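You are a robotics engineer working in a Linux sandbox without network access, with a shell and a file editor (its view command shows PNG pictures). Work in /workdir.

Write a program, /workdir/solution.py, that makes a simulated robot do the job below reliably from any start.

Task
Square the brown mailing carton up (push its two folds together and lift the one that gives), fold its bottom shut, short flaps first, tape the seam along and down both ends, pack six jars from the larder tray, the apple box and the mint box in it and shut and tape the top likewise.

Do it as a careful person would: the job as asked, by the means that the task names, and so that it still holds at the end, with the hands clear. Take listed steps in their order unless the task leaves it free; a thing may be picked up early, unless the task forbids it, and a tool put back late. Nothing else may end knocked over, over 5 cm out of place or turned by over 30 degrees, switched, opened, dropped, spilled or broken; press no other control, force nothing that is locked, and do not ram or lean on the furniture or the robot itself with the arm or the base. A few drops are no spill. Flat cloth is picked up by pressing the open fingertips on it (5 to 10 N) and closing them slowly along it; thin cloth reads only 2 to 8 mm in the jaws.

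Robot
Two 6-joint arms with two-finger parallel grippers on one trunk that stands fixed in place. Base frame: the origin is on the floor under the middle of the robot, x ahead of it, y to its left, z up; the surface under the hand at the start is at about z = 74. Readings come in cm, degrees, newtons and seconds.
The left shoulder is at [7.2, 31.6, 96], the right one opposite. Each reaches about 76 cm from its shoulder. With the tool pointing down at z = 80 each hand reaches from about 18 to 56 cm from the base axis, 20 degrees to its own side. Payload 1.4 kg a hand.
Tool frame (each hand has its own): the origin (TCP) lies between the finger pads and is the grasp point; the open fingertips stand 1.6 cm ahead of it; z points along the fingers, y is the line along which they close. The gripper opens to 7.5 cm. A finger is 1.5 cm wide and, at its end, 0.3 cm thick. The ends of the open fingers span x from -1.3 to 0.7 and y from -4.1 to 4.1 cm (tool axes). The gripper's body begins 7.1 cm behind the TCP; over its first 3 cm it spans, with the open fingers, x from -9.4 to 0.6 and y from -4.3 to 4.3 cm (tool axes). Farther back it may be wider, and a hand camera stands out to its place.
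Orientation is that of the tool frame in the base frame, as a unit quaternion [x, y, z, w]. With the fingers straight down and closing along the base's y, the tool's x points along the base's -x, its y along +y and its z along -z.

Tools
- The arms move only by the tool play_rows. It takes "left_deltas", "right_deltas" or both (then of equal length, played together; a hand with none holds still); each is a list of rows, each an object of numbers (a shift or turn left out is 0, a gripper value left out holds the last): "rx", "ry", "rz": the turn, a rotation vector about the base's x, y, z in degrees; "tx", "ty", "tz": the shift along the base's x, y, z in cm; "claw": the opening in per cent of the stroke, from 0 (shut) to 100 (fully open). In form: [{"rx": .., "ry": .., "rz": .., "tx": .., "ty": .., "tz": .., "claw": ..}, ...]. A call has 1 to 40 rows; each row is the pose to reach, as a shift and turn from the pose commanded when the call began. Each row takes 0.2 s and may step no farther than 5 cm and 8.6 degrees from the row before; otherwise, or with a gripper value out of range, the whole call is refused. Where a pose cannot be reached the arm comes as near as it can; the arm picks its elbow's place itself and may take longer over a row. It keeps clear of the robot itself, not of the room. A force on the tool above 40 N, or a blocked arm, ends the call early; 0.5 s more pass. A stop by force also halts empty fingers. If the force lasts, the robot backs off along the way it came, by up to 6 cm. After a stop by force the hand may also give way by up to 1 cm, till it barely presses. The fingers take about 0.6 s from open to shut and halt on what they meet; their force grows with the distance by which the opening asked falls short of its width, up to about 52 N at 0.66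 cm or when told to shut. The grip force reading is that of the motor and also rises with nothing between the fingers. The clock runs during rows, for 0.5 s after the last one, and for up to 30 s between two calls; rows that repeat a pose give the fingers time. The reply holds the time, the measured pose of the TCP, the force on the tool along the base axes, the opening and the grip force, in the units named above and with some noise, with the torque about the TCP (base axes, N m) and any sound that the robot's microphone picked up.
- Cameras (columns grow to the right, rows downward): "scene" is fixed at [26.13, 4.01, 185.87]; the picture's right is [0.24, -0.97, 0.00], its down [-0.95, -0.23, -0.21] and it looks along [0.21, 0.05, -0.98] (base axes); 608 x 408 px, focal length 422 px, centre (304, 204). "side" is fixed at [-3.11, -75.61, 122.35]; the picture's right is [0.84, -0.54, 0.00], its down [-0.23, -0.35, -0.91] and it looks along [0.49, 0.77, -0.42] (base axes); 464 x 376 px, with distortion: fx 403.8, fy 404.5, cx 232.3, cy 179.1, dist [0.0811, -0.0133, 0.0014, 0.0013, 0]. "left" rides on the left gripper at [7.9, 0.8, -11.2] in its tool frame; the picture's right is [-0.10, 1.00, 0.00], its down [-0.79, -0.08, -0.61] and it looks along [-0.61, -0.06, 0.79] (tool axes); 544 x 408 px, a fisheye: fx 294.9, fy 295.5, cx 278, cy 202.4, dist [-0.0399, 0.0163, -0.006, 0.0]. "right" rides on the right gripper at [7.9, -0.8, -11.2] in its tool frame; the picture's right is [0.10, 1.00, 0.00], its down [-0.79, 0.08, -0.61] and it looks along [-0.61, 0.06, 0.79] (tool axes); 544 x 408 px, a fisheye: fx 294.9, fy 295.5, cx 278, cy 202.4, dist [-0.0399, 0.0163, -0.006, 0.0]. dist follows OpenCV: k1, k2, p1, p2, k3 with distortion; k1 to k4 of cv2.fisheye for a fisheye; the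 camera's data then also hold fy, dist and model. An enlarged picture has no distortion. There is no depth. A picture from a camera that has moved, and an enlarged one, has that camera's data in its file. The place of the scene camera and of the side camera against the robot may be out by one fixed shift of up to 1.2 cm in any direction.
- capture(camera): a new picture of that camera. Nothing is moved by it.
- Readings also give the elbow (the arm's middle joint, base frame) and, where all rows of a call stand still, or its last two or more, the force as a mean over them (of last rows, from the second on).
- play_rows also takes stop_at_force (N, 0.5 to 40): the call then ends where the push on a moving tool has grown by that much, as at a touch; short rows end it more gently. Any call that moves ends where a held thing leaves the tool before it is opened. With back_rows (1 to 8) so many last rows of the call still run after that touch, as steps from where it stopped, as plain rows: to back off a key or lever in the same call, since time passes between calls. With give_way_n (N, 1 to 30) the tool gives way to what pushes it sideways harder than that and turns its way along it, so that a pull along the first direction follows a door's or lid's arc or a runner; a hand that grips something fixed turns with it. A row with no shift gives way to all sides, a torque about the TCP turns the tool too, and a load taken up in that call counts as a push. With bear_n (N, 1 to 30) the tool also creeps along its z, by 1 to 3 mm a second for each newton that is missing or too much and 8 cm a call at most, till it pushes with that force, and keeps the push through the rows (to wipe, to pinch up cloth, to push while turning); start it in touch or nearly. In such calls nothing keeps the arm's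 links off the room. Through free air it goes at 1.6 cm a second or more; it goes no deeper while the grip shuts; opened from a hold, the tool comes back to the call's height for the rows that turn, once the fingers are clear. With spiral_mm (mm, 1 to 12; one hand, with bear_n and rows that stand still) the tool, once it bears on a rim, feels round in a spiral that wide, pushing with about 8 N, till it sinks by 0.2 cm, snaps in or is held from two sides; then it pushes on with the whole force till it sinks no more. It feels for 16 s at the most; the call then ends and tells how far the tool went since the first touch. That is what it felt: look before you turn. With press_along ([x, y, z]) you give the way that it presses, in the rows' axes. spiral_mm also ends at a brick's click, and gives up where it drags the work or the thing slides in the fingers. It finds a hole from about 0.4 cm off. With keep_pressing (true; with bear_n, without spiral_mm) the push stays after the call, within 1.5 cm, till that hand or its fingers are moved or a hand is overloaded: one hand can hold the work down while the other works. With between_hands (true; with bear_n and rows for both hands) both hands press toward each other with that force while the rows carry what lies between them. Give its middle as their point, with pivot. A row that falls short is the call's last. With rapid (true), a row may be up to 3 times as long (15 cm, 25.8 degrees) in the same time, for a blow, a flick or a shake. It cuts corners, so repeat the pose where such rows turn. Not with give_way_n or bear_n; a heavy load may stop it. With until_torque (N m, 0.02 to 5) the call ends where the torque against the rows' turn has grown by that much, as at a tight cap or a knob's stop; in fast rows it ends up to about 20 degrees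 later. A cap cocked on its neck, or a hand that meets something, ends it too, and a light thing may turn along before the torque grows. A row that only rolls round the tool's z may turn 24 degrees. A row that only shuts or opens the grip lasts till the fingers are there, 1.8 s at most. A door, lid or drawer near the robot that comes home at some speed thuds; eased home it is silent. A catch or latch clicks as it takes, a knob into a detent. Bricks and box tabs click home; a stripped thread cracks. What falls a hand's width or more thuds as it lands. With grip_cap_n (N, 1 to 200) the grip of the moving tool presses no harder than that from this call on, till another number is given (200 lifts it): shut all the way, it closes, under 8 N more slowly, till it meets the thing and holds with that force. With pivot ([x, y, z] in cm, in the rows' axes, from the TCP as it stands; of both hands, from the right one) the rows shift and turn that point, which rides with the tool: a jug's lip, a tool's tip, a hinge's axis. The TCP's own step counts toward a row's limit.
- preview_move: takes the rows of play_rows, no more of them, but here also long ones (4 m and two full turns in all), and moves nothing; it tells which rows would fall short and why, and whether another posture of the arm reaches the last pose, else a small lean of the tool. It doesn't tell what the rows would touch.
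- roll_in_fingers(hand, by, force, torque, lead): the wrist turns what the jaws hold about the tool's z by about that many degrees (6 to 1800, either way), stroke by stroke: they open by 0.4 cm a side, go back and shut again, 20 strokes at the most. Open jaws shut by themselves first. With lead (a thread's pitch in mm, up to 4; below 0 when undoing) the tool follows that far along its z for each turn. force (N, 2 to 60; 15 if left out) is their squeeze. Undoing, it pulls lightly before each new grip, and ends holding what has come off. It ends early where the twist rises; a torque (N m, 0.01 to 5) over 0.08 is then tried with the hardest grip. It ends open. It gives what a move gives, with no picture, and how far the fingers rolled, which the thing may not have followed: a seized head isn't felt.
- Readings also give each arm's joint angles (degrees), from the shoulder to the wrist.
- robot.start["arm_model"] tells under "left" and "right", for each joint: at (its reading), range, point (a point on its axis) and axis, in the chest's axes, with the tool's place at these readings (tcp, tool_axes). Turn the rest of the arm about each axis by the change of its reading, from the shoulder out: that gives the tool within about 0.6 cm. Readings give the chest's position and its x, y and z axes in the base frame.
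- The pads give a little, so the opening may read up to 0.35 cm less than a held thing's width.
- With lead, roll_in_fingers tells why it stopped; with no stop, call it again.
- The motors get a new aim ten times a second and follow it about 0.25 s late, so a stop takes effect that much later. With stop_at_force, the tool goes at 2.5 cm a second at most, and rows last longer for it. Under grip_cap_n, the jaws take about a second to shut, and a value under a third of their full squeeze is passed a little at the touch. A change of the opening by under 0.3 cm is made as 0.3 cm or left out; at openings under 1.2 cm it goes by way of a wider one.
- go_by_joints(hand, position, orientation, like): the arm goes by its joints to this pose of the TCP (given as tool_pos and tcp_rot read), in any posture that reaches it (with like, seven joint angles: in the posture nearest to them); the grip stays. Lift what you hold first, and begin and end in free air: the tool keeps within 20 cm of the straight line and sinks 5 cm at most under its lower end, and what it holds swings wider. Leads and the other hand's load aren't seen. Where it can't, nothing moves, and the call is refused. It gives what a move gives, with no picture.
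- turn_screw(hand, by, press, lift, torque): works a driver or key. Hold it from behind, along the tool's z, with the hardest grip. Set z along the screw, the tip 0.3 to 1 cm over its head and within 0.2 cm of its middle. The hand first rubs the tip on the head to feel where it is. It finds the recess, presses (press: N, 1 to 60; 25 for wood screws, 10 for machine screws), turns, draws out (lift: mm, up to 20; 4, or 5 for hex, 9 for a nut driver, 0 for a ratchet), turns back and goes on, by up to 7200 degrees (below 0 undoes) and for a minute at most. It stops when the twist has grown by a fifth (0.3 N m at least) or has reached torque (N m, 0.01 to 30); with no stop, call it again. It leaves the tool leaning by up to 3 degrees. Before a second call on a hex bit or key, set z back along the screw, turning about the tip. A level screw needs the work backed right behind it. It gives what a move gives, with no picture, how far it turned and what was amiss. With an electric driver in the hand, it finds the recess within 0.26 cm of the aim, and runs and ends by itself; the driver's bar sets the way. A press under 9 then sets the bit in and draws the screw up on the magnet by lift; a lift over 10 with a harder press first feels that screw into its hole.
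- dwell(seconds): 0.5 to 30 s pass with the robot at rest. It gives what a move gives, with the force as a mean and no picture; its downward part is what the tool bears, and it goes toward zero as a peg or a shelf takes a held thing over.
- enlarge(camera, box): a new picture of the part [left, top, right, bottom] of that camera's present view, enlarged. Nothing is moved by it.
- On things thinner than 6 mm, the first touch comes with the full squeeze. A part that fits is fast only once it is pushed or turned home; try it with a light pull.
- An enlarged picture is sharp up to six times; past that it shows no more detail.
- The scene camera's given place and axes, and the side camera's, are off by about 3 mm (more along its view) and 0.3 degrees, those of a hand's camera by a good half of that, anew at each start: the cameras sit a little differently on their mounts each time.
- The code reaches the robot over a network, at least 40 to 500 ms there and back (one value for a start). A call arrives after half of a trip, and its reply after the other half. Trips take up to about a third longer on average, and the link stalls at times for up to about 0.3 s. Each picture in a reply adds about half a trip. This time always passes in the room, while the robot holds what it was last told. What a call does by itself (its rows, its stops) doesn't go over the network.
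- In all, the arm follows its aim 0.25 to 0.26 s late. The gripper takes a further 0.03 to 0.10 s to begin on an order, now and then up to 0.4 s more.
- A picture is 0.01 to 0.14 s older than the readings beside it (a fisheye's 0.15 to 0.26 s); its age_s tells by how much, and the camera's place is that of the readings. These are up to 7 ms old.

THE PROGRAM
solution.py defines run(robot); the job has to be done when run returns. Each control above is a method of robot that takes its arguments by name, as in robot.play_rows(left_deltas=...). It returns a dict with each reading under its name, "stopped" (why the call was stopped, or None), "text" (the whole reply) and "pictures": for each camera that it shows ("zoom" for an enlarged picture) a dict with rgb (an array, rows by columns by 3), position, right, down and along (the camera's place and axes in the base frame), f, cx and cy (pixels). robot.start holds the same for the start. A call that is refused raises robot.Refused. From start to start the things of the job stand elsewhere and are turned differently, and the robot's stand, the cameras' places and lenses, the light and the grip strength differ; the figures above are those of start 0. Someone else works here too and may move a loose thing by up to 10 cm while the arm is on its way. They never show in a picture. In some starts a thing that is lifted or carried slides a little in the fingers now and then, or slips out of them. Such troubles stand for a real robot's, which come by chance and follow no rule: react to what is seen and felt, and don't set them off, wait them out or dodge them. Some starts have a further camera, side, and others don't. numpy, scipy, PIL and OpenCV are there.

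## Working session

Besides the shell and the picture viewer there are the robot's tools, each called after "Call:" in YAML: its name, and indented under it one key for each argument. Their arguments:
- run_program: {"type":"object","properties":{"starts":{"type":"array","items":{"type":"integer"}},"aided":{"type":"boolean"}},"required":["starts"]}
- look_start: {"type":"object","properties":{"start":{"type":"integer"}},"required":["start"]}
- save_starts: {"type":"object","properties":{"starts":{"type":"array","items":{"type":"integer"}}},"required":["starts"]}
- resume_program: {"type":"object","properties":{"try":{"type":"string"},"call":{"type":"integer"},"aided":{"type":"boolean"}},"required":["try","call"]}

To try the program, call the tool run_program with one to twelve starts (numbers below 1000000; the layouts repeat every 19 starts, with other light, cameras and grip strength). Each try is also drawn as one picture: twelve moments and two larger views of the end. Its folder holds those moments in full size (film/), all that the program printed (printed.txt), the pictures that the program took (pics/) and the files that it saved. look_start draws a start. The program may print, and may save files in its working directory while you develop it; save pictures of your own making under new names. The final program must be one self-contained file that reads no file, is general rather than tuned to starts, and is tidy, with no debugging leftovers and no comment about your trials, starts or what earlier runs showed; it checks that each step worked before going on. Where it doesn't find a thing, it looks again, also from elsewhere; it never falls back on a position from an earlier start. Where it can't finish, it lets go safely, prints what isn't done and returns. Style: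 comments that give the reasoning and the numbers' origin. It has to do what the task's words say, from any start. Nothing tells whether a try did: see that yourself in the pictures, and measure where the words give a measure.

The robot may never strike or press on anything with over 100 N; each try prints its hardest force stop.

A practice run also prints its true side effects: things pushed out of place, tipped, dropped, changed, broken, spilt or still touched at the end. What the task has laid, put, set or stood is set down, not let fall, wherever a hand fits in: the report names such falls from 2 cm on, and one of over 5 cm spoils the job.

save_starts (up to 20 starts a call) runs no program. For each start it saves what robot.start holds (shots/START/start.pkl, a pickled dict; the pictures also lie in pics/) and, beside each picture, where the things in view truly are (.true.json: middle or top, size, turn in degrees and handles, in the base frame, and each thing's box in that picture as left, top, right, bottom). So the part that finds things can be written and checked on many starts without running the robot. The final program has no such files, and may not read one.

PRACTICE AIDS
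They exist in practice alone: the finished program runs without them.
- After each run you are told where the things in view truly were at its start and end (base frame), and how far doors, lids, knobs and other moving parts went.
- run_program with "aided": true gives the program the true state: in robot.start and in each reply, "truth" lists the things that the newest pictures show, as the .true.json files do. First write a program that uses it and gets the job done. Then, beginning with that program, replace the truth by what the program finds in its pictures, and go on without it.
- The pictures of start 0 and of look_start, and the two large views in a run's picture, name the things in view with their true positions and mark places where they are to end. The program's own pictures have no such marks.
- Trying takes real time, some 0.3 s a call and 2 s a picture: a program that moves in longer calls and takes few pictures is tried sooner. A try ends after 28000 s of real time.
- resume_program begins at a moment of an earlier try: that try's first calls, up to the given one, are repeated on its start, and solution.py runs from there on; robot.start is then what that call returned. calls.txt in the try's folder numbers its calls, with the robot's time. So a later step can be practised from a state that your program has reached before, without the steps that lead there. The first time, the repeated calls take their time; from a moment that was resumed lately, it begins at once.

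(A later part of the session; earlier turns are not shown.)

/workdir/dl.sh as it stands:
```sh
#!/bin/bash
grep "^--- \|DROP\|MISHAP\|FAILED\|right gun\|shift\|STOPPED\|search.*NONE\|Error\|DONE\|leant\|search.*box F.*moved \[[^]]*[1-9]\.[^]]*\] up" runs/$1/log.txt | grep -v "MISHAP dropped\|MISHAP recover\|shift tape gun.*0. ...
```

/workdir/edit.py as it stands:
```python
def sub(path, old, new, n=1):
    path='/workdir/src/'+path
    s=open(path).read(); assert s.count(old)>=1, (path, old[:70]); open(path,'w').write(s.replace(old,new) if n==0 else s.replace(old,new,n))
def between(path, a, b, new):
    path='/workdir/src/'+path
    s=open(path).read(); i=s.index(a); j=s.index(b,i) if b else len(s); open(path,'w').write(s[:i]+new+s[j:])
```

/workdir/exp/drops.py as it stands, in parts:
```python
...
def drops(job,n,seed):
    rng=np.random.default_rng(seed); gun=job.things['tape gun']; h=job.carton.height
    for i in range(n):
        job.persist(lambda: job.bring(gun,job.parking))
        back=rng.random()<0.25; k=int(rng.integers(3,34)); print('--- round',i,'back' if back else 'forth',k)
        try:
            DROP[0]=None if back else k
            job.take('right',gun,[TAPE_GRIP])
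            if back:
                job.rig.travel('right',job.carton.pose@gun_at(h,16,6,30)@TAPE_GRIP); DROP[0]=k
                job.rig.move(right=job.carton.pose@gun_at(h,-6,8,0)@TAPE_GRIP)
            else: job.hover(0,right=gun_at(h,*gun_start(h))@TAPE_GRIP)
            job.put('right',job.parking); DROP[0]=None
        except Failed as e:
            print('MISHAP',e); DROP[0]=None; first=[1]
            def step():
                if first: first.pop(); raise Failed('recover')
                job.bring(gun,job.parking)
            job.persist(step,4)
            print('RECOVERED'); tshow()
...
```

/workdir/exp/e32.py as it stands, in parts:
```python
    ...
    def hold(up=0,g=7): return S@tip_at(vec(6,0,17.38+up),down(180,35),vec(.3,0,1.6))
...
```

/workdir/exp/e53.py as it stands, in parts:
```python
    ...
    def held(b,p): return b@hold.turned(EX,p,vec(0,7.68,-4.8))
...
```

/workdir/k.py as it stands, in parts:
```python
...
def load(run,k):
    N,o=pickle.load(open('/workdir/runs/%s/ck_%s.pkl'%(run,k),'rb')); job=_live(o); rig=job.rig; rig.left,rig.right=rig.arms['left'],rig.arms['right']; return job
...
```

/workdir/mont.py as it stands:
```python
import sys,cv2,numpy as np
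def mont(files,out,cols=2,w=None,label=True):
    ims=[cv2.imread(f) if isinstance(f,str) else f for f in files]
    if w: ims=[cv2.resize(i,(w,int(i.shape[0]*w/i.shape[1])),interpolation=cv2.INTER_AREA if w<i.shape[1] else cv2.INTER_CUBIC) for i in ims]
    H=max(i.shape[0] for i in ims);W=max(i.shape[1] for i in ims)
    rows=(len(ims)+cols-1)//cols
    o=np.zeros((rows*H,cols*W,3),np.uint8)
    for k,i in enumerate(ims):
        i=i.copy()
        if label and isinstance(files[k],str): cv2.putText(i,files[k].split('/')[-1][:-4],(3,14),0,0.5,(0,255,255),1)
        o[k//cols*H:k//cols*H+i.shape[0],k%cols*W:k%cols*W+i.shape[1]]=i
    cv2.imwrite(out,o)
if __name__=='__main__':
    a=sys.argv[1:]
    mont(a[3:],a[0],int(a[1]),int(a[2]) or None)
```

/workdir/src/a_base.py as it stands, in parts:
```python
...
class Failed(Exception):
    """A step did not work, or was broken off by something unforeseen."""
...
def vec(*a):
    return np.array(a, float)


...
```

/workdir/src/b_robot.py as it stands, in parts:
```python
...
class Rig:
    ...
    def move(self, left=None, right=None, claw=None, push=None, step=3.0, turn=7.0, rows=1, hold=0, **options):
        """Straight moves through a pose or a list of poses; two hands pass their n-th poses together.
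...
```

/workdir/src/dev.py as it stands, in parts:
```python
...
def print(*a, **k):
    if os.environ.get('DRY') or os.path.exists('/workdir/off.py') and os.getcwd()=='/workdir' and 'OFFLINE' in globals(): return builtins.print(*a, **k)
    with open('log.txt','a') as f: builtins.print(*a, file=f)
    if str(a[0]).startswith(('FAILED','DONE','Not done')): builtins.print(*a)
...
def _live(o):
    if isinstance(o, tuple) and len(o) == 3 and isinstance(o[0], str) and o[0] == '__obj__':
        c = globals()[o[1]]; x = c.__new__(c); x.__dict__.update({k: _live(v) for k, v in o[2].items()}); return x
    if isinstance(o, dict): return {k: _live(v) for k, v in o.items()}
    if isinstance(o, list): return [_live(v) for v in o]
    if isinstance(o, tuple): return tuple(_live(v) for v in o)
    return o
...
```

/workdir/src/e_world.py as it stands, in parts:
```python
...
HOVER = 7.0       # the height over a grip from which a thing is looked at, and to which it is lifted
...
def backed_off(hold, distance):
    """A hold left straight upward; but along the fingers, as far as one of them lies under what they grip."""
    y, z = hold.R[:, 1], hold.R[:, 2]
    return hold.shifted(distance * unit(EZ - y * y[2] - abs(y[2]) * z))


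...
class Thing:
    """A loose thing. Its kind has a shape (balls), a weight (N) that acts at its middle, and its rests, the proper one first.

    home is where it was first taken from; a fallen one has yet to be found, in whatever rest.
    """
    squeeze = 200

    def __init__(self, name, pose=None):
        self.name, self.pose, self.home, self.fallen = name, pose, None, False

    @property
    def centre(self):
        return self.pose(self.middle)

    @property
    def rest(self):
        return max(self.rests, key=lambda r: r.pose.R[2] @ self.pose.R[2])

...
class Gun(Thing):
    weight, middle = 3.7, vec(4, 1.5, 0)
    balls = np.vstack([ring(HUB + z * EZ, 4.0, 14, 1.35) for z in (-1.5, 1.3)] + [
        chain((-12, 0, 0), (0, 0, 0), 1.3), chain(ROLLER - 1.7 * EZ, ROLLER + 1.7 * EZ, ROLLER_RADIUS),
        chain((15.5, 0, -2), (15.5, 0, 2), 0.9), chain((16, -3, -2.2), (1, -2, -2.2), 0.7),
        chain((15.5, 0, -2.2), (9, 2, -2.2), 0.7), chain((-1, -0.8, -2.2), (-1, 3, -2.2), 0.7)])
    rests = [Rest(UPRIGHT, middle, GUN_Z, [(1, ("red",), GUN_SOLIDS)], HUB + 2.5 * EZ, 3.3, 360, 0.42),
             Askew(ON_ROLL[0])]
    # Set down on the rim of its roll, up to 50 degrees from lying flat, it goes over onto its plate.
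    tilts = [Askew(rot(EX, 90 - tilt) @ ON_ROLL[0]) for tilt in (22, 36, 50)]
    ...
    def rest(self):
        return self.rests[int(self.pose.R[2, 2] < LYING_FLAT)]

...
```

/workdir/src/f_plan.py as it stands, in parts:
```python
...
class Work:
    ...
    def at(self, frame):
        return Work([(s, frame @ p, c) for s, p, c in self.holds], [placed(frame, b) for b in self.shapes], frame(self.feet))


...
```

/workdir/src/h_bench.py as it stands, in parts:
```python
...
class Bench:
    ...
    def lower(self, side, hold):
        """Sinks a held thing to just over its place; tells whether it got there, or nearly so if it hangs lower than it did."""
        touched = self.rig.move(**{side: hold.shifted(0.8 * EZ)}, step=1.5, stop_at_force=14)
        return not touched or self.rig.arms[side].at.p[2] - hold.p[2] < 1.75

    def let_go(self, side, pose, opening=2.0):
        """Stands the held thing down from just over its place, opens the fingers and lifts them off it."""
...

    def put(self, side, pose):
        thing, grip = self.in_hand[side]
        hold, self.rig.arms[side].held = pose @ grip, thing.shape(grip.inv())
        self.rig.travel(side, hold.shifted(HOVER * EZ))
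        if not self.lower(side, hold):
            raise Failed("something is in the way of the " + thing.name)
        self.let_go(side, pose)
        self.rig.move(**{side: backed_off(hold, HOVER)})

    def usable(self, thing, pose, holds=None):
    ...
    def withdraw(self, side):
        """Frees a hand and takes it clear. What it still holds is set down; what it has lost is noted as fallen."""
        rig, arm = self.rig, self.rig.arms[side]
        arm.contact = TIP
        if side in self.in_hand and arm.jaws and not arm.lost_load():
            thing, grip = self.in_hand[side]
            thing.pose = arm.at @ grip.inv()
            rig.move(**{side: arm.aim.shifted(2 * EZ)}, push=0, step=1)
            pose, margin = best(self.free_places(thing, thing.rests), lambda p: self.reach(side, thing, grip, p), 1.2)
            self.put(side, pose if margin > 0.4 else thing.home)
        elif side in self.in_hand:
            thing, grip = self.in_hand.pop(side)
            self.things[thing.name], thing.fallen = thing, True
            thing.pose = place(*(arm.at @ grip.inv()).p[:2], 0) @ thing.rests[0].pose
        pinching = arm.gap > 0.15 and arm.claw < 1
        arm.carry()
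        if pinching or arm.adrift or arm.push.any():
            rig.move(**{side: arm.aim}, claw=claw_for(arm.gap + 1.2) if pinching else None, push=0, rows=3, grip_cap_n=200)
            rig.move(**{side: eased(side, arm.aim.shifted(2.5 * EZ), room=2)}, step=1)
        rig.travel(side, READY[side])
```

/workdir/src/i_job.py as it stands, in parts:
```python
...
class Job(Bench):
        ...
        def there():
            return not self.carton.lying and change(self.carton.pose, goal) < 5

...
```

```bash
cd /workdir; cut -c1-200 runs/069_start42/log.txt | tail -28; python3 mont.py v.png 3 520 $(ls runs/069_start42/film/* | tail -3)
```

```text
[199] 410s askew 116 [ 58.6 -43.1  76.9] [-0.01 -0.02  1.  ]
[199] 410s fits tape gun [(0.68, [59.7, -44.9, 76.9]), (0.44, [59.4, -41.1, 76.9])]
[199] 410s search tape gun F scene moved [ 5.3 -4.4] up [0. 0. 1.] 
[203] 410s fits apple box [(0.65, [49.7, -53.3, 77.6]), (0.32, [51.1, -54.4, 75.7]), (0.5, [50.0, -54.3, 76.8])]
[203] 410s search apple box F scene moved [ 0. -0.] up [0. 0. 1.] | true [ 49.6 -52.7  77.6] yaw -100 tilt 0 err [ 0.1 -0.5  0. ]
[207] 410s fits mint box [(0.46, [65.1, -56.7, 77.6]), (0.33, [65.8, -57.9, 76.8])]
[207] 410s search mint box F scene moved [0.9 0. ] up [0. 0. 1.] | true [ 65.  -56.2  77.6] yaw -90 tilt 0 err [ 0.1 -0.5  0. ]
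[207] 410s right gun [ 58.55 -43.06  76.9 ] [0. 0. 1.] False
[207] 410s drag right [ 58.55 -43.06  79.8 ] [-7.   12.12  0.  ] [ 0.15 -0.09 -0.98] 2.52
[224] 442s askew 110 [ 50.8 -30.4  77.2] [-0.08 -0.12  0.99]
[224] 442s fits tape gun [(0.79, [51.8, -32.2, 76.9])]
[224] 442s search tape gun F scene moved [-0.9  0.6] up [0. 0. 1.] 
[224] 442s right gun [ 50.63 -30.36  76.9 ] [0. 0. 1.] True
[224] 442s shift tape gun 9 True 1.58 ('right', array([ 38.1, -48.3,  76.9]), array([0., 0., 1.]))
[227] 454s fits tape gun [(0.72, [51.3, -31.8, 76.9])]
[227] 454s search tape gun  fisheye moved [-0.5  0.4] up [0. 0. 1.] | true [ 51.7 -33.5  76.9] yaw 93 tilt 0 err [-0.4  0.1  0. ]
  [233] play_rows STOPPED: stopped in row 4 (right hand): the force on the tool changed by as much as was asked; the 
[233] 466s MISHAP something is in the way of the tape gun
  [236] play_rows STOPPED: stopped in row 4 (right hand): the force on the tool changed by as much as was asked; the 
[236] 471s MISHAP something is in the way of the tape gun
  [239] play_rows STOPPED: stopped in row 4 (right hand): the force on the tool changed by as much as was asked; the 
[239] 476s MISHAP something is in the way of the tape gun
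[239] 476s MISHAP something is in the way of the tape gun
FAILED 7 drops something is in the way of the tape gun
[241] T : C [37.7, -11.9, 86.4] yaw -44 tilt 90; frontT=0; leftW=87; red tape gun [35.7, -48.1, 76.9] yaw 30 tilt 0; rightT=0; rightW=87
  [244] play_rows STOPPED: stopped in row 4 (right hand): the force on the tool changed by as much as was asked; the 
[244] 481s MISHAP something is in the way of the tape gun
  [250] play_rows STOPPED: stopped in row 4 (right hand): the force on the tool changed by as much as was asked; the 
```

View /workdir/v.png

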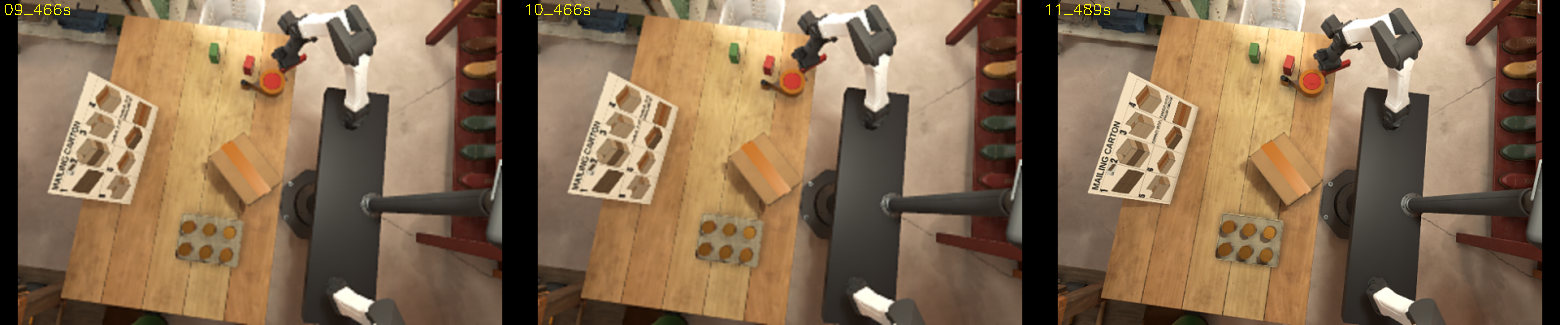

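```bash
cd /workdir; sed -n '228,236p' runs/069_start42/calls.txt | cut -c1-260; grep -n "def tshow" -B2 -A14 src/dev.py | head -50; grep -c . runs/069_start42/printed.txt; ls runs/069_start42
```

```text
228 455.3 s play_rows
229 457.5 s play_rows
230 459.0 s play_rows
231 460.4 s play_rows
232 463.4 s play_rows
233 466.1 s play_rows
234 467.1 s play_rows
235 468.4 s play_rows
236 471.0 s play_rows
41-def truth(name, t=None):
42-    return [x for x in (t or Rig.truth) if x['name'] == name]
43:def tshow(tag=''):
44-    o = []
45-    for x in Rig.truth:
46-        n = x['name'].replace('brown mailing carton', 'C')
47-        if 'now' in x: o.append('%s=%.0f' % (n[2:].replace(' flap','').replace(' bottom','B').replace(' top','T').replace(' wall','W'), x['now']))
48-        elif n in ('C', 'red tape gun'): o.append('%s %s yaw %.0f tilt %s' % (n, x['centre'], x['yaw'], x.get('tilt')))
49-    print('[%d] T %s:' % (NCALL[0], tag), '; '.join(sorted(o)))
50-def save(name, v):
51-    cv2.imwrite(name + '.png', cv2.cvtColor(v.rgb if isinstance(v, View) else v, cv2.COLOR_RGB2BGR))
52-NSNAP = [0]
53-def snap(rig, p, half=22, cams=('scene', 'side'), tag=''):
54-    for cam in cams:
55-        if cam in SIDES: z = rig.look(cam)
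56-        elif cam == 'scene': z = rig.close_up(np.array(p, float), half)
57-        else:
1
calls.txt
film
film.png
find184.pkl
find184.png
find199.pkl
find199.png
find203.pkl
find203.png
find207.pkl
find207.png
find224.pkl
find224.png
find227.pkl
find227.png
log.txt
pics
printed.txt
s00__scene.png
s01__side.png
see193.pkl
see193.png
solution.py
states.pkl
```

```bash
cd /workdir; sed -n 1,150p src/dev.py
```

```text
# ---- dev helpers
FLUSH=1
import pickle, os, time, sys, io
np.set_printoptions(precision=2, suppress=True, linewidth=200)
NCALL = [0]; LAST = {}
import builtins
def print(*a, **k):
    if os.environ.get('DRY') or os.path.exists('/workdir/off.py') and os.getcwd()=='/workdir' and 'OFFLINE' in globals(): return builtins.print(*a, **k)
    with open('log.txt','a') as f: builtins.print(*a, file=f)
    if str(a[0]).startswith(('FAILED','DONE','Not done')): builtins.print(*a)
_call = Rig.call
def _counted(self, name, **a):
    r = _call(self, name, **a)
    NCALL[0] += 1
    if r.get('stopped'): print('  [%d] %s STOPPED: %s' % (NCALL[0], name, r['stopped'][:90]))
    if name == 'play_rows':
        for l in r['text'].split('\n'):
            if l.split(':')[0].split('_')[0] not in ('left','right','time','chest position','chest axes') and l.strip() and 'joints allow' not in l and not l.startswith('stop'): print('  [%d] |' % NCALL[0], l[:300])
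    if 'truth' in r:
        Rig.truth = r['truth']
        for x in Rig.truth: LAST[x['name']] = x
    if 'time' in r: Rig.time = r['time']
    with open('states.pkl', 'ab') as f: pickle.dump((NCALL[0], _plain(self.arms), Rig.truth), f)
    return r
Rig.call = _counted
Rig.truth = []; Rig.time = 0
_play = Rig.play
def _checked(self, tracks, **o):
    for s, tr in tracks.items():
        rooms = [self.arms[s].room(p, f) for p, c, f in tr]
        if min(rooms) < 0.5:
            k = int(np.argmin(rooms)); print('  [%d] LIMIT %s room %.1f at row %d/%d' % (NCALL[0] + 1, s, rooms[k], k, len(tr)), tr[k][0].p, self.arms[s].joints_for(tr[k][0], tr[k][2]).round(0))
    return _play(self, tracks, **o)
Rig.play = _checked
def show(rig, tag, sides=SIDES):
    for s in sides:
        a = rig.arms[s]
        print('[%d] %s %s aim' % (NCALL[0], tag, s[0]), a.aim.p.round(1), 'err', a.at.p - a.aim.p, rotvec(a.at.R @ a.aim.R.T).round(1), 'F', a.force.round(0), 'gap', a.gap, 'q', a.q.round(0).astype(int))
def truth(name, t=None):
    return [x for x in (t or Rig.truth) if x['name'] == name]
def tshow(tag=''):
    o = []
    for x in Rig.truth:
        n = x['name'].replace('brown mailing carton', 'C')
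        if 'now' in x: o.append('%s=%.0f' % (n[2:].replace(' flap','').replace(' bottom','B').replace(' top','T').replace(' wall','W'), x['now']))
        elif n in ('C', 'red tape gun'): o.append('%s %s yaw %.0f tilt %s' % (n, x['centre'], x['yaw'], x.get('tilt')))
    print('[%d] T %s:' % (NCALL[0], tag), '; '.join(sorted(o)))
def save(name, v):
    cv2.imwrite(name + '.png', cv2.cvtColor(v.rgb if isinstance(v, View) else v, cv2.COLOR_RGB2BGR))
NSNAP = [0]
def snap(rig, p, half=22, cams=('scene', 'side'), tag=''):
    for cam in cams:
        if cam in SIDES: z = rig.look(cam)
        elif cam == 'scene': z = rig.close_up(np.array(p, float), half)
        else:
            v = getattr(rig, 'sideview', None)
            if v is None: continue
            c = v.pixel(p); h = half * v.f[0] / np.linalg.norm(v.pose.p - p)
            H, W = v.rgb.shape[:2]
            hw, hh = min(h * W / H, W / 2), min(h, H / 2)
            c = np.clip(c, [hw, hh], [W - hw, H - hh])
            z = rig.zoom(cam, [c[0] - hw, c[1] - hh, c[0] + hw, c[1] + hh])
        save('s%02d_%s_%s' % (NSNAP[0], tag, cam), z); NSNAP[0] += 1
    tshow(tag)
def _plain(o):
    if isinstance(o, (Pose, View, Arm, ArmModel, Rig, Job)) or type(o).__module__ == Pose.__module__ and hasattr(o, '__dict__') and not isinstance(o, type):
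        return ('__obj__', type(o).__name__, {k: _plain(v) for k, v in o.__dict__.items() if k not in ('robot', 'left', 'right') or not isinstance(o, Rig)})
    if isinstance(o, dict): return {k: _plain(v) for k, v in o.items()}
    if isinstance(o, list): return [_plain(v) for v in o]
    if isinstance(o, tuple): return tuple(_plain(v) for v in o)
    return o
def _live(o):
    if isinstance(o, tuple) and len(o) == 3 and isinstance(o[0], str) and o[0] == '__obj__':
        c = globals()[o[1]]; x = c.__new__(c); x.__dict__.update({k: _live(v) for k, v in o[2].items()}); return x
    if isinstance(o, dict): return {k: _live(v) for k, v in o.items()}
    if isinstance(o, list): return [_live(v) for v in o]
    if isinstance(o, tuple): return tuple(_live(v) for v in o)
    return o
def checkpoint(job, name):
    job.rig.call('dwell', seconds=0.5)
    job.truth_ = Rig.truth
    pickle.dump((NCALL[0], _plain(job)), open('ck_%s.pkl' % name, 'wb'))
    print('CHECKPOINT', name, 'call', NCALL[0], 'time', Rig.time)
def begin(robot, run=None, name=None, at=None):
    if run is None:
        job = Job(robot)
        if 'side' in robot.start['pictures']: job.rig.sideview = View(robot.start['pictures']['side'])
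        return job
    NCALL[0], o = pickle.load(open('/workdir/runs/%s/ck_%s.pkl' % (run, name), 'rb'))
    job = _live(o); rig = job.rig
    rig.robot = robot; rig.left, rig.right = rig.arms['left'], rig.arms['right']
    for a in rig.arms.values():
        a.__dict__.setdefault('adrift',True); a.__dict__.setdefault('held',np.zeros((0,4)))
        if not hasattr(a,'push'): a.load, a.contact, a.push, a.lag = (np.zeros(3), 0.0), TIP, np.zeros(3), np.zeros(6)
    if not hasattr(rig,'obstacles'): rig.obstacles={"bench": Block(Pose((50, 0, TABLE - 20)), (200, 300, 40)),"stand": Block(Pose((0, 0, 80)), (32, 86, 8))}
    Rig.truth = getattr(job, 'truth_', None) or robot.start.get('truth', [])
    if at:
        with open('/workdir/runs/%s/states.pkl' % at[0], 'rb') as f:
            while NCALL[0] != at[1] or f.tell() == 0: NCALL[0], arms, Rig.truth = pickle.load(f)
        rig.arms = _live(arms); rig.left, rig.right = rig.arms['left'], rig.arms['right']
    for x in Rig.truth: LAST[x['name']] = x
    return job
def jacobian(side, q):
    T0 = arm_frames(side, q)[-1]; J = np.zeros((6, 6))
    for k in range(6):
        d = np.zeros(6); d[k] = 0.01; T = arm_frames(side, q + d)[-1]
        J[:, k] = np.r_[(T.p - T0.p) / 100, np.radians(rotvec(T.R @ T0.R.T))] / math.radians(0.01)
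    return J

def tframe():
    t = truth('brown mailing carton inside')[0]
    return place(t['top'][0], t['top'][1], t['yaw'] + 90) @ Pose((4.2, -7.5, 0))
def theta():
    w = [x['now'] if 'back' not in x['name'] else 180 - x['now'] for x in Rig.truth if 'wall' in x['name']]
    return round(w[0], 1) if w else None
def tbox(T=None):
    """true frame of the carton: origin at the middle of the front wall's inner face; x to the top flaps, y to the left fold"""
    P = tparts(T)
    if '' not in P:
        for n, s in (('front bottom flap', 1), ('front top flap', -1)):
            if n in P: return place(*P[n]['pivot'][:2], wrap(heading(P[n]['axis']) + 90, 180)) @ Pose((4.8 * s, 0, 0))
        for n, s in (('back bottom flap', 1), ('back top flap', -1)):
            if n in P and P[n]['pivot'][2] < 76: return place(*P[n]['pivot'][:2], wrap(heading(P[n]['axis']) + 90, 180)) @ Pose((4.8 * s, 15.1, 0))
    t = P.get('') or LAST['brown mailing carton']
    return place(t['centre'][0], t['centre'][1], t['yaw'] + 90)
def tgun():
    t = LAST.get('red tape gun') or dict(centre=[53.1,-31.4,76.9], yaw=15.0)
    return place(t['centre'][0], t['centre'][1], t['yaw'], t['centre'][2]) @ Pose((-2.33, -1.62, 0))
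def wrench(arm):
    """outside force and torque (about TCP, base axes) from the motors' lag"""
    return np.linalg.solve(jacobian(arm.side, arm.q).T, -arm.lag / ArmModel.SOFT)
def tall(*words):
    for x in Rig.truth:
        if any(w in x['name'] for w in words): print('   ', {k: v for k, v in x.items() if k != 'box'})
def tstand():
    """true frame of the standing carton: on the table, x = long axis toward near-left"""
    t = truth('brown mailing carton')[0]; h = 135 + wrap(t['yaw'] - 135, 180)
    return place(*t['centre'][:2], h) @ Pose((0, -7.68 if t['centre'][2] > 83 else 7.68, 0))
def flaps(which='bottom'):
    return ' '.join('%s=%.0f' % (x['name'].split()[3][0].upper(), x['now']) for x in sorted(Rig.truth, key=lambda x: x['name']) if which + ' flap' in x['name'])
def arm_balls(side, pose, gap):
    return np.vstack([placed(pose, hand_shape(round(gap,1))), arm_shape(side, pose)])
def apart(a, b):
    return np.min(np.linalg.norm(a[:, None, :3] - b[None, :, :3], axis=-1) - a[:, None, 3] - b[None, :, 3])
def flap_block(S, out, half, z, a):
    side = np.cross(EZ, out); F = Pose(half * out + z * EZ, np.column_stack([out, side, EZ])).turned(side, -a)
    return Block(S @ F @ Pose((0.17, 0, 3.75)), (0.35, 14.4 if half > 10 else 22, 7.5))
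_play2 = Rig.play
```

```bash
cd /workdir; cat > ar.py <<'E'
# ar.py RUN lo hi side [thing]: arm states per call with the truth of a thing
exec(open('off.py').read())
import sys
run,lo,hi,side=sys.argv[1],int(sys.argv[2]),int(sys.argv[3]),sys.argv[4]; name=sys.argv[5] if len(sys.argv)>5 else 'red tape gun'
with open('runs/%s/states.pkl'%run,'rb') as f:
    while True:
        try: n,arms,T=pickle.load(f)
        except EOFError: break
        if lo<=n<=hi:
            a=_live(arms)[side]; t=[x for x in T if x['name']==name]
            print(n,'at',a.at.p.round(1),'err',(a.at.p-a.aim.p).round(1),'z',a.at.R[:,2].round(2),'x',a.at.R[:,0].round(1),'F',a.force.round(0),'gap %.1f'%a.gap,[(x['centre'],round(x['yaw']),x.get('tilt')) for x in t[:1]])
E
OMP_NUM_THREADS=1 python3 ar.py 069_start42 226 241 right | sed 's/  */ /g'; sed -n 150,272p src/dev.py | grep -n "^def \|^class " 
```

```text
226 at [ 53.5 -39.3 83.2] err [-0.3 0.1 -0. ] z [-0.04 0.42 -0.91] x [ 0.1 -0.9 -0.4] F [-2. 1. 0.] gap 5.2 [([50.9, -33.0, 76.9], 93, 0)]
227 at [ 53.5 -39.3 83.2] err [-0.3 0.1 -0. ] z [-0.04 0.42 -0.91] x [ 0.1 -0.9 -0.4] F [-2. 1. 0.] gap 5.2 [([50.9, -33.0, 76.9], 93, 0)]
228 at [ 53.2 -39. 79.9] err [-0.1 0. 0.2] z [-0.03 0.41 -0.91] x [ 0.1 -0.9 -0.4] F [-1. -1. 1.] gap 5.2 [([50.9, -33.0, 76.9], 93, 0)]
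229 at [ 53.2 -39.1 76.3] err [-0. -0.1 0.1] z [-0.03 0.42 -0.91] x [ 0.1 -0.9 -0.4] F [ 0. 0. -0.] gap 5.2 [([50.9, -33.0, 76.9], 93, 0)]
230 at [ 53.2 -39.1 76.1] err [-0. -0.1 -0.1] z [-0.03 0.42 -0.91] x [ 0.1 -0.9 -0.4] F [3. 0. 1.] gap 2.2 [([50.6, -33.0, 76.9], 93, 0)]
231 at [ 53.3 -38.8 83.1] err [ 0. 0.3 -0.1] z [-0.02 0.44 -0.9 ] x [ 0.1 -0.9 -0.4] F [ 5. -1. -5.] gap 2.1 [([50.7, -33.5, 79.2], 93, 8)]
232 at [ 33.9 -54. 83.6] err [0.5 0.2 0.4] z [ 0.34 0.28 -0.9 ] x [-0.7 -0.6 -0.4] F [ 1. -2. -2.] gap 2.1 [([35.4, -48.9, 79.4], 41, 12)]
233 at [ 34.1 -54.1 80. ] err [0.7 0.1 3. ] z [ 0.35 0.28 -0.89] x [-0.7 -0.6 -0.5] F [-1. -1. -2.] gap 2.1 [([35.9, -48.8, 76.9], 40, 0)]
234 at [ 34.1 -53.7 81.9] err [-0. 0.4 -0.2] z [ 0.35 0.3 -0.89] x [-0.7 -0.6 -0.5] F [-0. -1. -6.] gap 2.1 [([35.8, -48.5, 78.4], 40, 5)]
235 at [ 32.3 -52.7 83.1] err [-0. 0.3 -0.1] z [ 0.38 0.23 -0.9 ] x [-0.8 -0.4 -0.4] F [ 2. -1. -3.] gap 2.1 [([34.7, -48.0, 79.3], 30, 10)]
236 at [ 33. -53. 80.] err [ 0.6 -0. 3. ] z [ 0.4 0.22 -0.89] x [-0.8 -0.4 -0.5] F [ 2. -0. 2.] gap 2.1 [([35.5, -48.3, 76.9], 30, 0)]
237 at [ 33. -52.8 82. ] err [ 0. 0.2 -0. ] z [ 0.39 0.22 -0.89] x [-0.8 -0.4 -0.5] F [-2. 1. -5.] gap 2.1 [([35.5, -48.0, 78.8], 30, 1)]
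238 at [ 32.4 -52.8 83.1] err [ 0. 0.2 -0.1] z [ 0.36 0.22 -0.91] x [-0.8 -0.5 -0.4] F [ 0. 0. -6.] gap 2.1 [([34.7, -48.1, 79.5], 30, 7)]
239 at [ 33.1 -52.8 80. ] err [0.8 0.2 3. ] z [ 0.4 0.21 -0.89] x [-0.8 -0.4 -0.5] F [-0. 2. -1.] gap 2.1 [([35.7, -48.1, 76.9], 29, 0)]
240 at [ 33.1 -52.8 80. ] err [0. 0. 0.] z [ 0.4 0.21 -0.89] x [-0.8 -0.4 -0.5] F [-0. 2. -1.] gap 2.1 [([35.7, -48.1, 76.9], 30, 0)]
241 at [ 33.1 -52.8 80. ] err [0. 0. 0.] z [ 0.4 0.21 -0.89] x [-0.8 -0.4 -0.5] F [-0. 2. -1.] gap 2.1 [([35.7, -48.1, 76.9], 30, 0)]
2:def _apart(self, tracks, **o):
13:def _note(self,*w): print('[%d] %.0fs'%(NCALL[0],Rig.time),*[x.round(2) if isinstance(x,np.ndarray) else round(x,2) if isinstance(x,float) else x for x in w])
16:def tparts(T=None): return {x['name'][len(C_)+1:]:x for x in (Rig.truth if T is None else T) if x['name'].startswith(C_)}
17:def tcarton(c,T=None,off=np.zeros(3)):
37:def ttube(c,T,off):
53:def dump(file,view,**d):
56:def _note2(self,*w):
65:def tthing(job,thing,near):
69:def _search2(self,thing,view,near,half):
77:def gun_sits_right(view,gun):
80:def _pack2(self,side,names,slot):
86:def stages(robot,first=0,last=99,run=None,fix=lambda job:0):
105:def find_ck(robot):
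116:def resume(robot,last=99,fix=lambda job:0):
```

```bash
cd /workdir; python3 - <<'E'
exec(open('/workdir/edit.py').read())
sub('e_world.py','''    home is where it was first taken from; a fallen one has yet to be found, in whatever rest.
    """
    squeeze = 200
''','''    home is where it was first taken from; a fallen one has yet to be found, in whatever rest.
    slack is how far it can slide down between the fingers and still be held.
    """
    squeeze, slack = 200, 1.75
''')
sub('e_world.py','    weight, middle = 3.7, vec(4, 1.5, 0)','    weight, middle, slack = 3.7, vec(4, 1.5, 0), 4.3')
sub('h_bench.py','''        return not touched or self.rig.arms[side].at.p[2] - hold.p[2] < 1.75''','''        return not touched or self.rig.arms[side].at.p[2] - hold.p[2] < self.in_hand[side][0].slack''')
sub('h_bench.py','''    def put(self, side, pose):
''','''    def put(self, side, pose, anyhow=False):
        """Sets the held thing down at a pose; anyhow, on whatever it meets there."""
''')
sub('h_bench.py','''        if not self.lower(side, hold):
            raise Failed("something is in the way of the " + thing.name)
        self.let_go(side, pose)
        self.rig.move(**{side: backed_off(hold, HOVER)})
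''','''        if not self.lower(side, hold) and not anyhow:
            raise Failed("something is in the way of the " + thing.name)
        self.let_go(side, pose)
        self.rig.move(**{side: backed_off(self.rig.arms[side].aim, HOVER - 3)})
''')
sub('h_bench.py','self.put(side, pose if margin > 0.4 else thing.home)','self.put(side, pose if margin > 0.4 else thing.home, anyhow=True)')
E
grep -n "lower(" src/*.py; cat exp/drops.py > exp/x.py; echo "def run(robot): with_drops(robot,6,10,2)" >> exp/x.py; sed -i 's/k=int(rng.integers(3,34))/k=int(rng.integers(14,34))/' exp/x.py; ./build.sh exp/x.py && echo ok
```

```text
src/h_bench.py:212:    def lower(self, side, hold):
src/h_bench.py:235:        if not self.lower(side, hold) and not anyhow:
src/i_job.py:500:            if self.lower(side, way_down):
ok
```

Call:
resume_program:
  try: "065_start42"
  call: 182
  aided: true

```text
start 42: the program ran to its end; ended at 917 s after 313 calls; force stops 0; side effects: none; picture: runs/070_start42/film.png
truly, at the start (base frame, cm): brown mailing carton middle [46.8, -1.4, 74.2], turned -110.0 degrees; jar middle [54.5, 17.3, 77.7], turned -99.0 degrees; brown mailing carton inside top [42.8, 0.0, 81.8], turned -110.0 degrees; jar middle [54.5, 25.7, 77.7], turned -81.0 degrees; jar middle [62.4, 17.3, 77.7], turned -81.0 degrees; jar middle [62.4, 25.7, 77.7], turned -90.0 degrees; jar middle [46.6, 25.7, 77.7], turned -99.0 degrees; jar middle [46.6, 17.3, 77.7], turned -90.0 degrees; apple box middle [48.8, -52.2, 77.6], turned -100.0 degrees; mint box middle [63.3, -55.7, 77.6], turned -74.0 degrees; brown mailing carton back bottom flap middle [33.6, -12.6, 75.1], turned to 0.0 degrees (shut 90.0, open 0.0); brown mailing carton right bottom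 flap middle [32.7, -16.0, 74.4], turned to -0.0 degrees (shut 90.0, open 0.0); brown mailing carton back wall middle [41.7, -15.5, 75.1], turned to 178.0 degrees (shut 90.0, open 0.0); brown mailing carton right wall middle [40.5, -18.9, 74.4], turned to 2.0 degrees (shut 90.0, open 0.0); brown mailing carton front bottom flap middle [38.7, 1.5, 74.2], turned to 0.0 degrees (shut 90.0, open 0.0); brown mailing carton left bottom flap middle [40.2, 4.7, 74.8], turned to 0.0 degrees (shut 90.0, open 0.0)
truly, at the end (base frame, cm): brown mailing carton middle [35.8, -6.9, 86.4], turned -42.0 degrees; jar middle [54.5, 17.3, 77.7], turned -99.0 degrees; brown mailing carton inside top [40.9, -1.2, 90.6], turned -42.0 degrees; jar middle [54.5, 25.7, 77.7], turned -81.0 degrees; jar middle [62.4, 17.3, 77.7], turned -81.0 degrees; jar middle [62.4, 25.7, 77.7], turned -90.0 degrees; jar middle [46.6, 25.7, 77.7], turned -99.0 degrees; jar middle [46.6, 17.3, 77.7], turned -90.0 degrees; apple box middle [49.6, -51.6, 77.6], turned -110.0 degrees; mint box middle [69.0, -58.9, 77.6], turned -116.0 degrees; red tape gun middle [34.6, -11.4, 76.9], turned 145.0 degrees; brown mailing carton left wall middle [32.8, 6.0, 86.4], turned to 87.4 degrees (shut 90.0, open 0.0); brown mailing carton front bottom flap middle [38.3, -4.1, 91.2], turned to 90.2 degrees (shut 90.0, open 0.0); brown mailing carton right bottom flap middle [46.7, -6.2, 90.8], turned to 89.9 degrees (shut 90.0, open 0.0); brown mailing carton left bottom flap middle [35.5, 3.4, 90.8], turned to 89.9 degrees (shut 90.0, open 0.0); brown mailing carton front top flap middle [35.8, -6.9, 77.8], turned to 0.4 degrees (shut 90.0, open 0.0)
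truly, parts that move: brown mailing carton back bottom flap turns from 90 (shut) to 0 (open) degrees: 0 at the start, 0 to 90.3 on the way, 90.3 at the end; brown mailing carton right bottom flap turns from 90 (shut) to 0 (open) degrees: -0 at the start, -0 to 90 on the way, 89.9 at the end; brown mailing carton back wall turns from 90 (shut) to 0 (open) degrees: 178 at the start, 178 to 178 on the way, 178 at the end; brown mailing carton right wall turns from 90 (shut) to 0 (open) degrees: 2 at the start, 2 to 87.4 on the way, 87.4 at the end; brown mailing carton front bottom flap turns from 90 (shut) to 0 (open) degrees: 0 at the start, 0 to 90.3 on the way, 90.2 at the end; brown mailing carton left bottom flap turns from 90 (shut) to 0 (open) degrees: 0 at the start, 0 to 90 on the way, 89.9 at the end; brown mailing carton front top flap turns from 90 (shut) to 0 (open) degrees: 0.4 at the start, 0.4 to 0.4 on the way, 0.4 at the end; brown mailing carton right top flap turns from 90 (shut) to 0 (open) degrees: 0 at the start, 0 to 1.5 on the way, 1.5 at the end
FAILED 7 drops the tape gun is out of reach
```

```bash
cd /workdir; sed -i 's/right gun\\|shift/right gun\\|drag\\|shift/' dl.sh; ./dl.sh 070_start42 150 70; python3 mont.py v.png 3 520 $(ls runs/070_start42/find*.png | sort -V | tail -12 | sed -n '1p;4p;8p;12p')  $(ls runs/070_start42/film/* | tail -1)
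```

```text
--- round 0 forth 16
DROP at hub [ 52. -39. 88.] x [-0.2 1. -0.1] z [-0.7 -0.1 0.7]
[207] search mint box F scene NONE | true [ 69.8 -59.4 77.6] yaw -116 tilt 0
[210] search mint box F fisheye moved [ 5.7 -3.4] up [0. 0. 1.] | true [ 69.8 -59.4 77.6] yaw -116 tilt 0 err [ 0.2 -0.6 0. ]
[210] G [ 63.1 -44.0 flat] False
[210] drag right [ 63.1 -44.0 79.8 ] [-4.2 4.2 0. ] [ 0.3 -0.1 -0.9] 2.5
[226] G [ 57.7 -38.7 flat] True
 [235] row 5 (right hand): the force on the tool changed by as much as was asked; the 
--- round 1 forth 19
DROP at hub [ 55. -36. 88.] x [-0.4 0.9 -0.3] z [-0.8 -0.2 0.5]
 [248] row 4 (right hand): the held thing left the tool; the commanded pose is now the
[267] search mint box F scene NONE | true [ 69.8 -59.4 77.6] yaw -116 tilt 0
[270] search mint box F fisheye NONE | true [ 69.8 -59.4 77.6] yaw -116 tilt 0
[272] G [ 54.5 -34.3 79.3] [-0.7 -0.6 0. ] True
[278] search tape gun fisheye NONE | true [ 54.7 -20.3 82.7] yaw 85 tilt 90
[288] G [ 54.5 -29.3 79.3] [ 0.3 -0.9 0. ] True
[288] shift tape gun 15 True 1.5 ('right', ([ 45.3, -30. , 78.3]), ([ 0.1, -0.4, 0.9]))
[312] MISHAP cannot get hold of the tape gun
[315] G [ 62.0 -16.6 79.3] [ 0.3 -0.9 0. ] True
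[315] shift tape gun 3 True 1.4 ('right', ([ 33.7, -21. , 78.3]), ([ 0.1, -0.4, 0.9]))
[335] G [ 30.9 -20.6 flat] False
[335] drag right [ 30.9 -20.6 79.8 ] [0. 6. 0.] [ 0. 0. -1.] 2.8
[351] G [ 31.4 -15.5 flat] False
[351] drag right [ 31.4 -15.5 79.8 ] [0. 6. 0.] [ 0.3 0.1 -0.9] 2.1
[366] G [ 31.6 -11.9 flat] False
[366] drag right [ 31.6 -11.9 79.8 ] [0. 6. 0.] [ 0.4 0.7 -0.5 ] -0.0
[366] MISHAP the tape gun is out of reach
[369] G [ 31.6 -11.9 flat] False
[369] drag right [ 31.6 -11.9 79.8 ] [0. 6. 0.] [ 0.4 0.7 -0.5 ] 0.7
[385] G [ 31.6 -11.8 flat] False
[385] drag right [ 31.6 -11.8 79.8 ] [0. 6. 0.] [ 0.4 0.7 -0.5 ] 0.6
[401] G [ 31.6 -11.7 flat] False
[401] drag right [ 31.6 -11.7 79.8 ] [0. 6. 0.] [ 0.4 0.7 -0.5 ] 0.5
[418] G [ 31.6 -11.6 flat] False
[418] drag right [ 31.6 -11.6 79.8 ] [0. 6. 0.] [ 0.4 0.7 -0.5 ] 0.5
[418] MISHAP the tape gun is out of reach
[418] MISHAP the tape gun is out of reach
FAILED 7 drops the tape gun is out of reach
[423] G [ 31.6 -11.6 flat] False
[423] drag right [ 31.6 -11.6 79.8 ] [0. 6. 0.] [ 0.4 0.7 -0.5 ] 0.7
[439] G [ 31.6 -11.5 flat] False
[439] drag right [ 31.6 -11.5 79.8 ] [0. 6. 0.] [ 0.4 0.7 -0.5 ] 0.6
[456] G [ 31.6 -11.3 flat] False
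[456] drag right [ 31.6 -11.3 79.8 ] [0. 6. 0.] [ 0.4 0.7 -0.5 ] 0.5
[456] MISHAP the tape gun is out of reach
[456] shift tape gun 0 False -inf None
[456] MISHAP the tape gun is out of reach
[459] G [ 31.6 -11.3 flat] False
[459] drag right [ 31.6 -11.3 79.8 ] [0. 6. 0.] [ 0.4 0.7 -0.5 ] 0.7
[475] G [ 31.7 -11.2 flat] False
[475] drag right [ 31.7 -11.2 79.8 ] [0. 6. 0.] [ 0.4 0.7 -0.5 ] 0.6
[493] G [ 31.7 -10.9 flat] False
[493] drag right [ 31.7 -10.9 79.8 ] [0. 6. 0.] [ 0.4 0.7 -0.5 ] 0.4
[493] MISHAP the tape gun is out of reach
```

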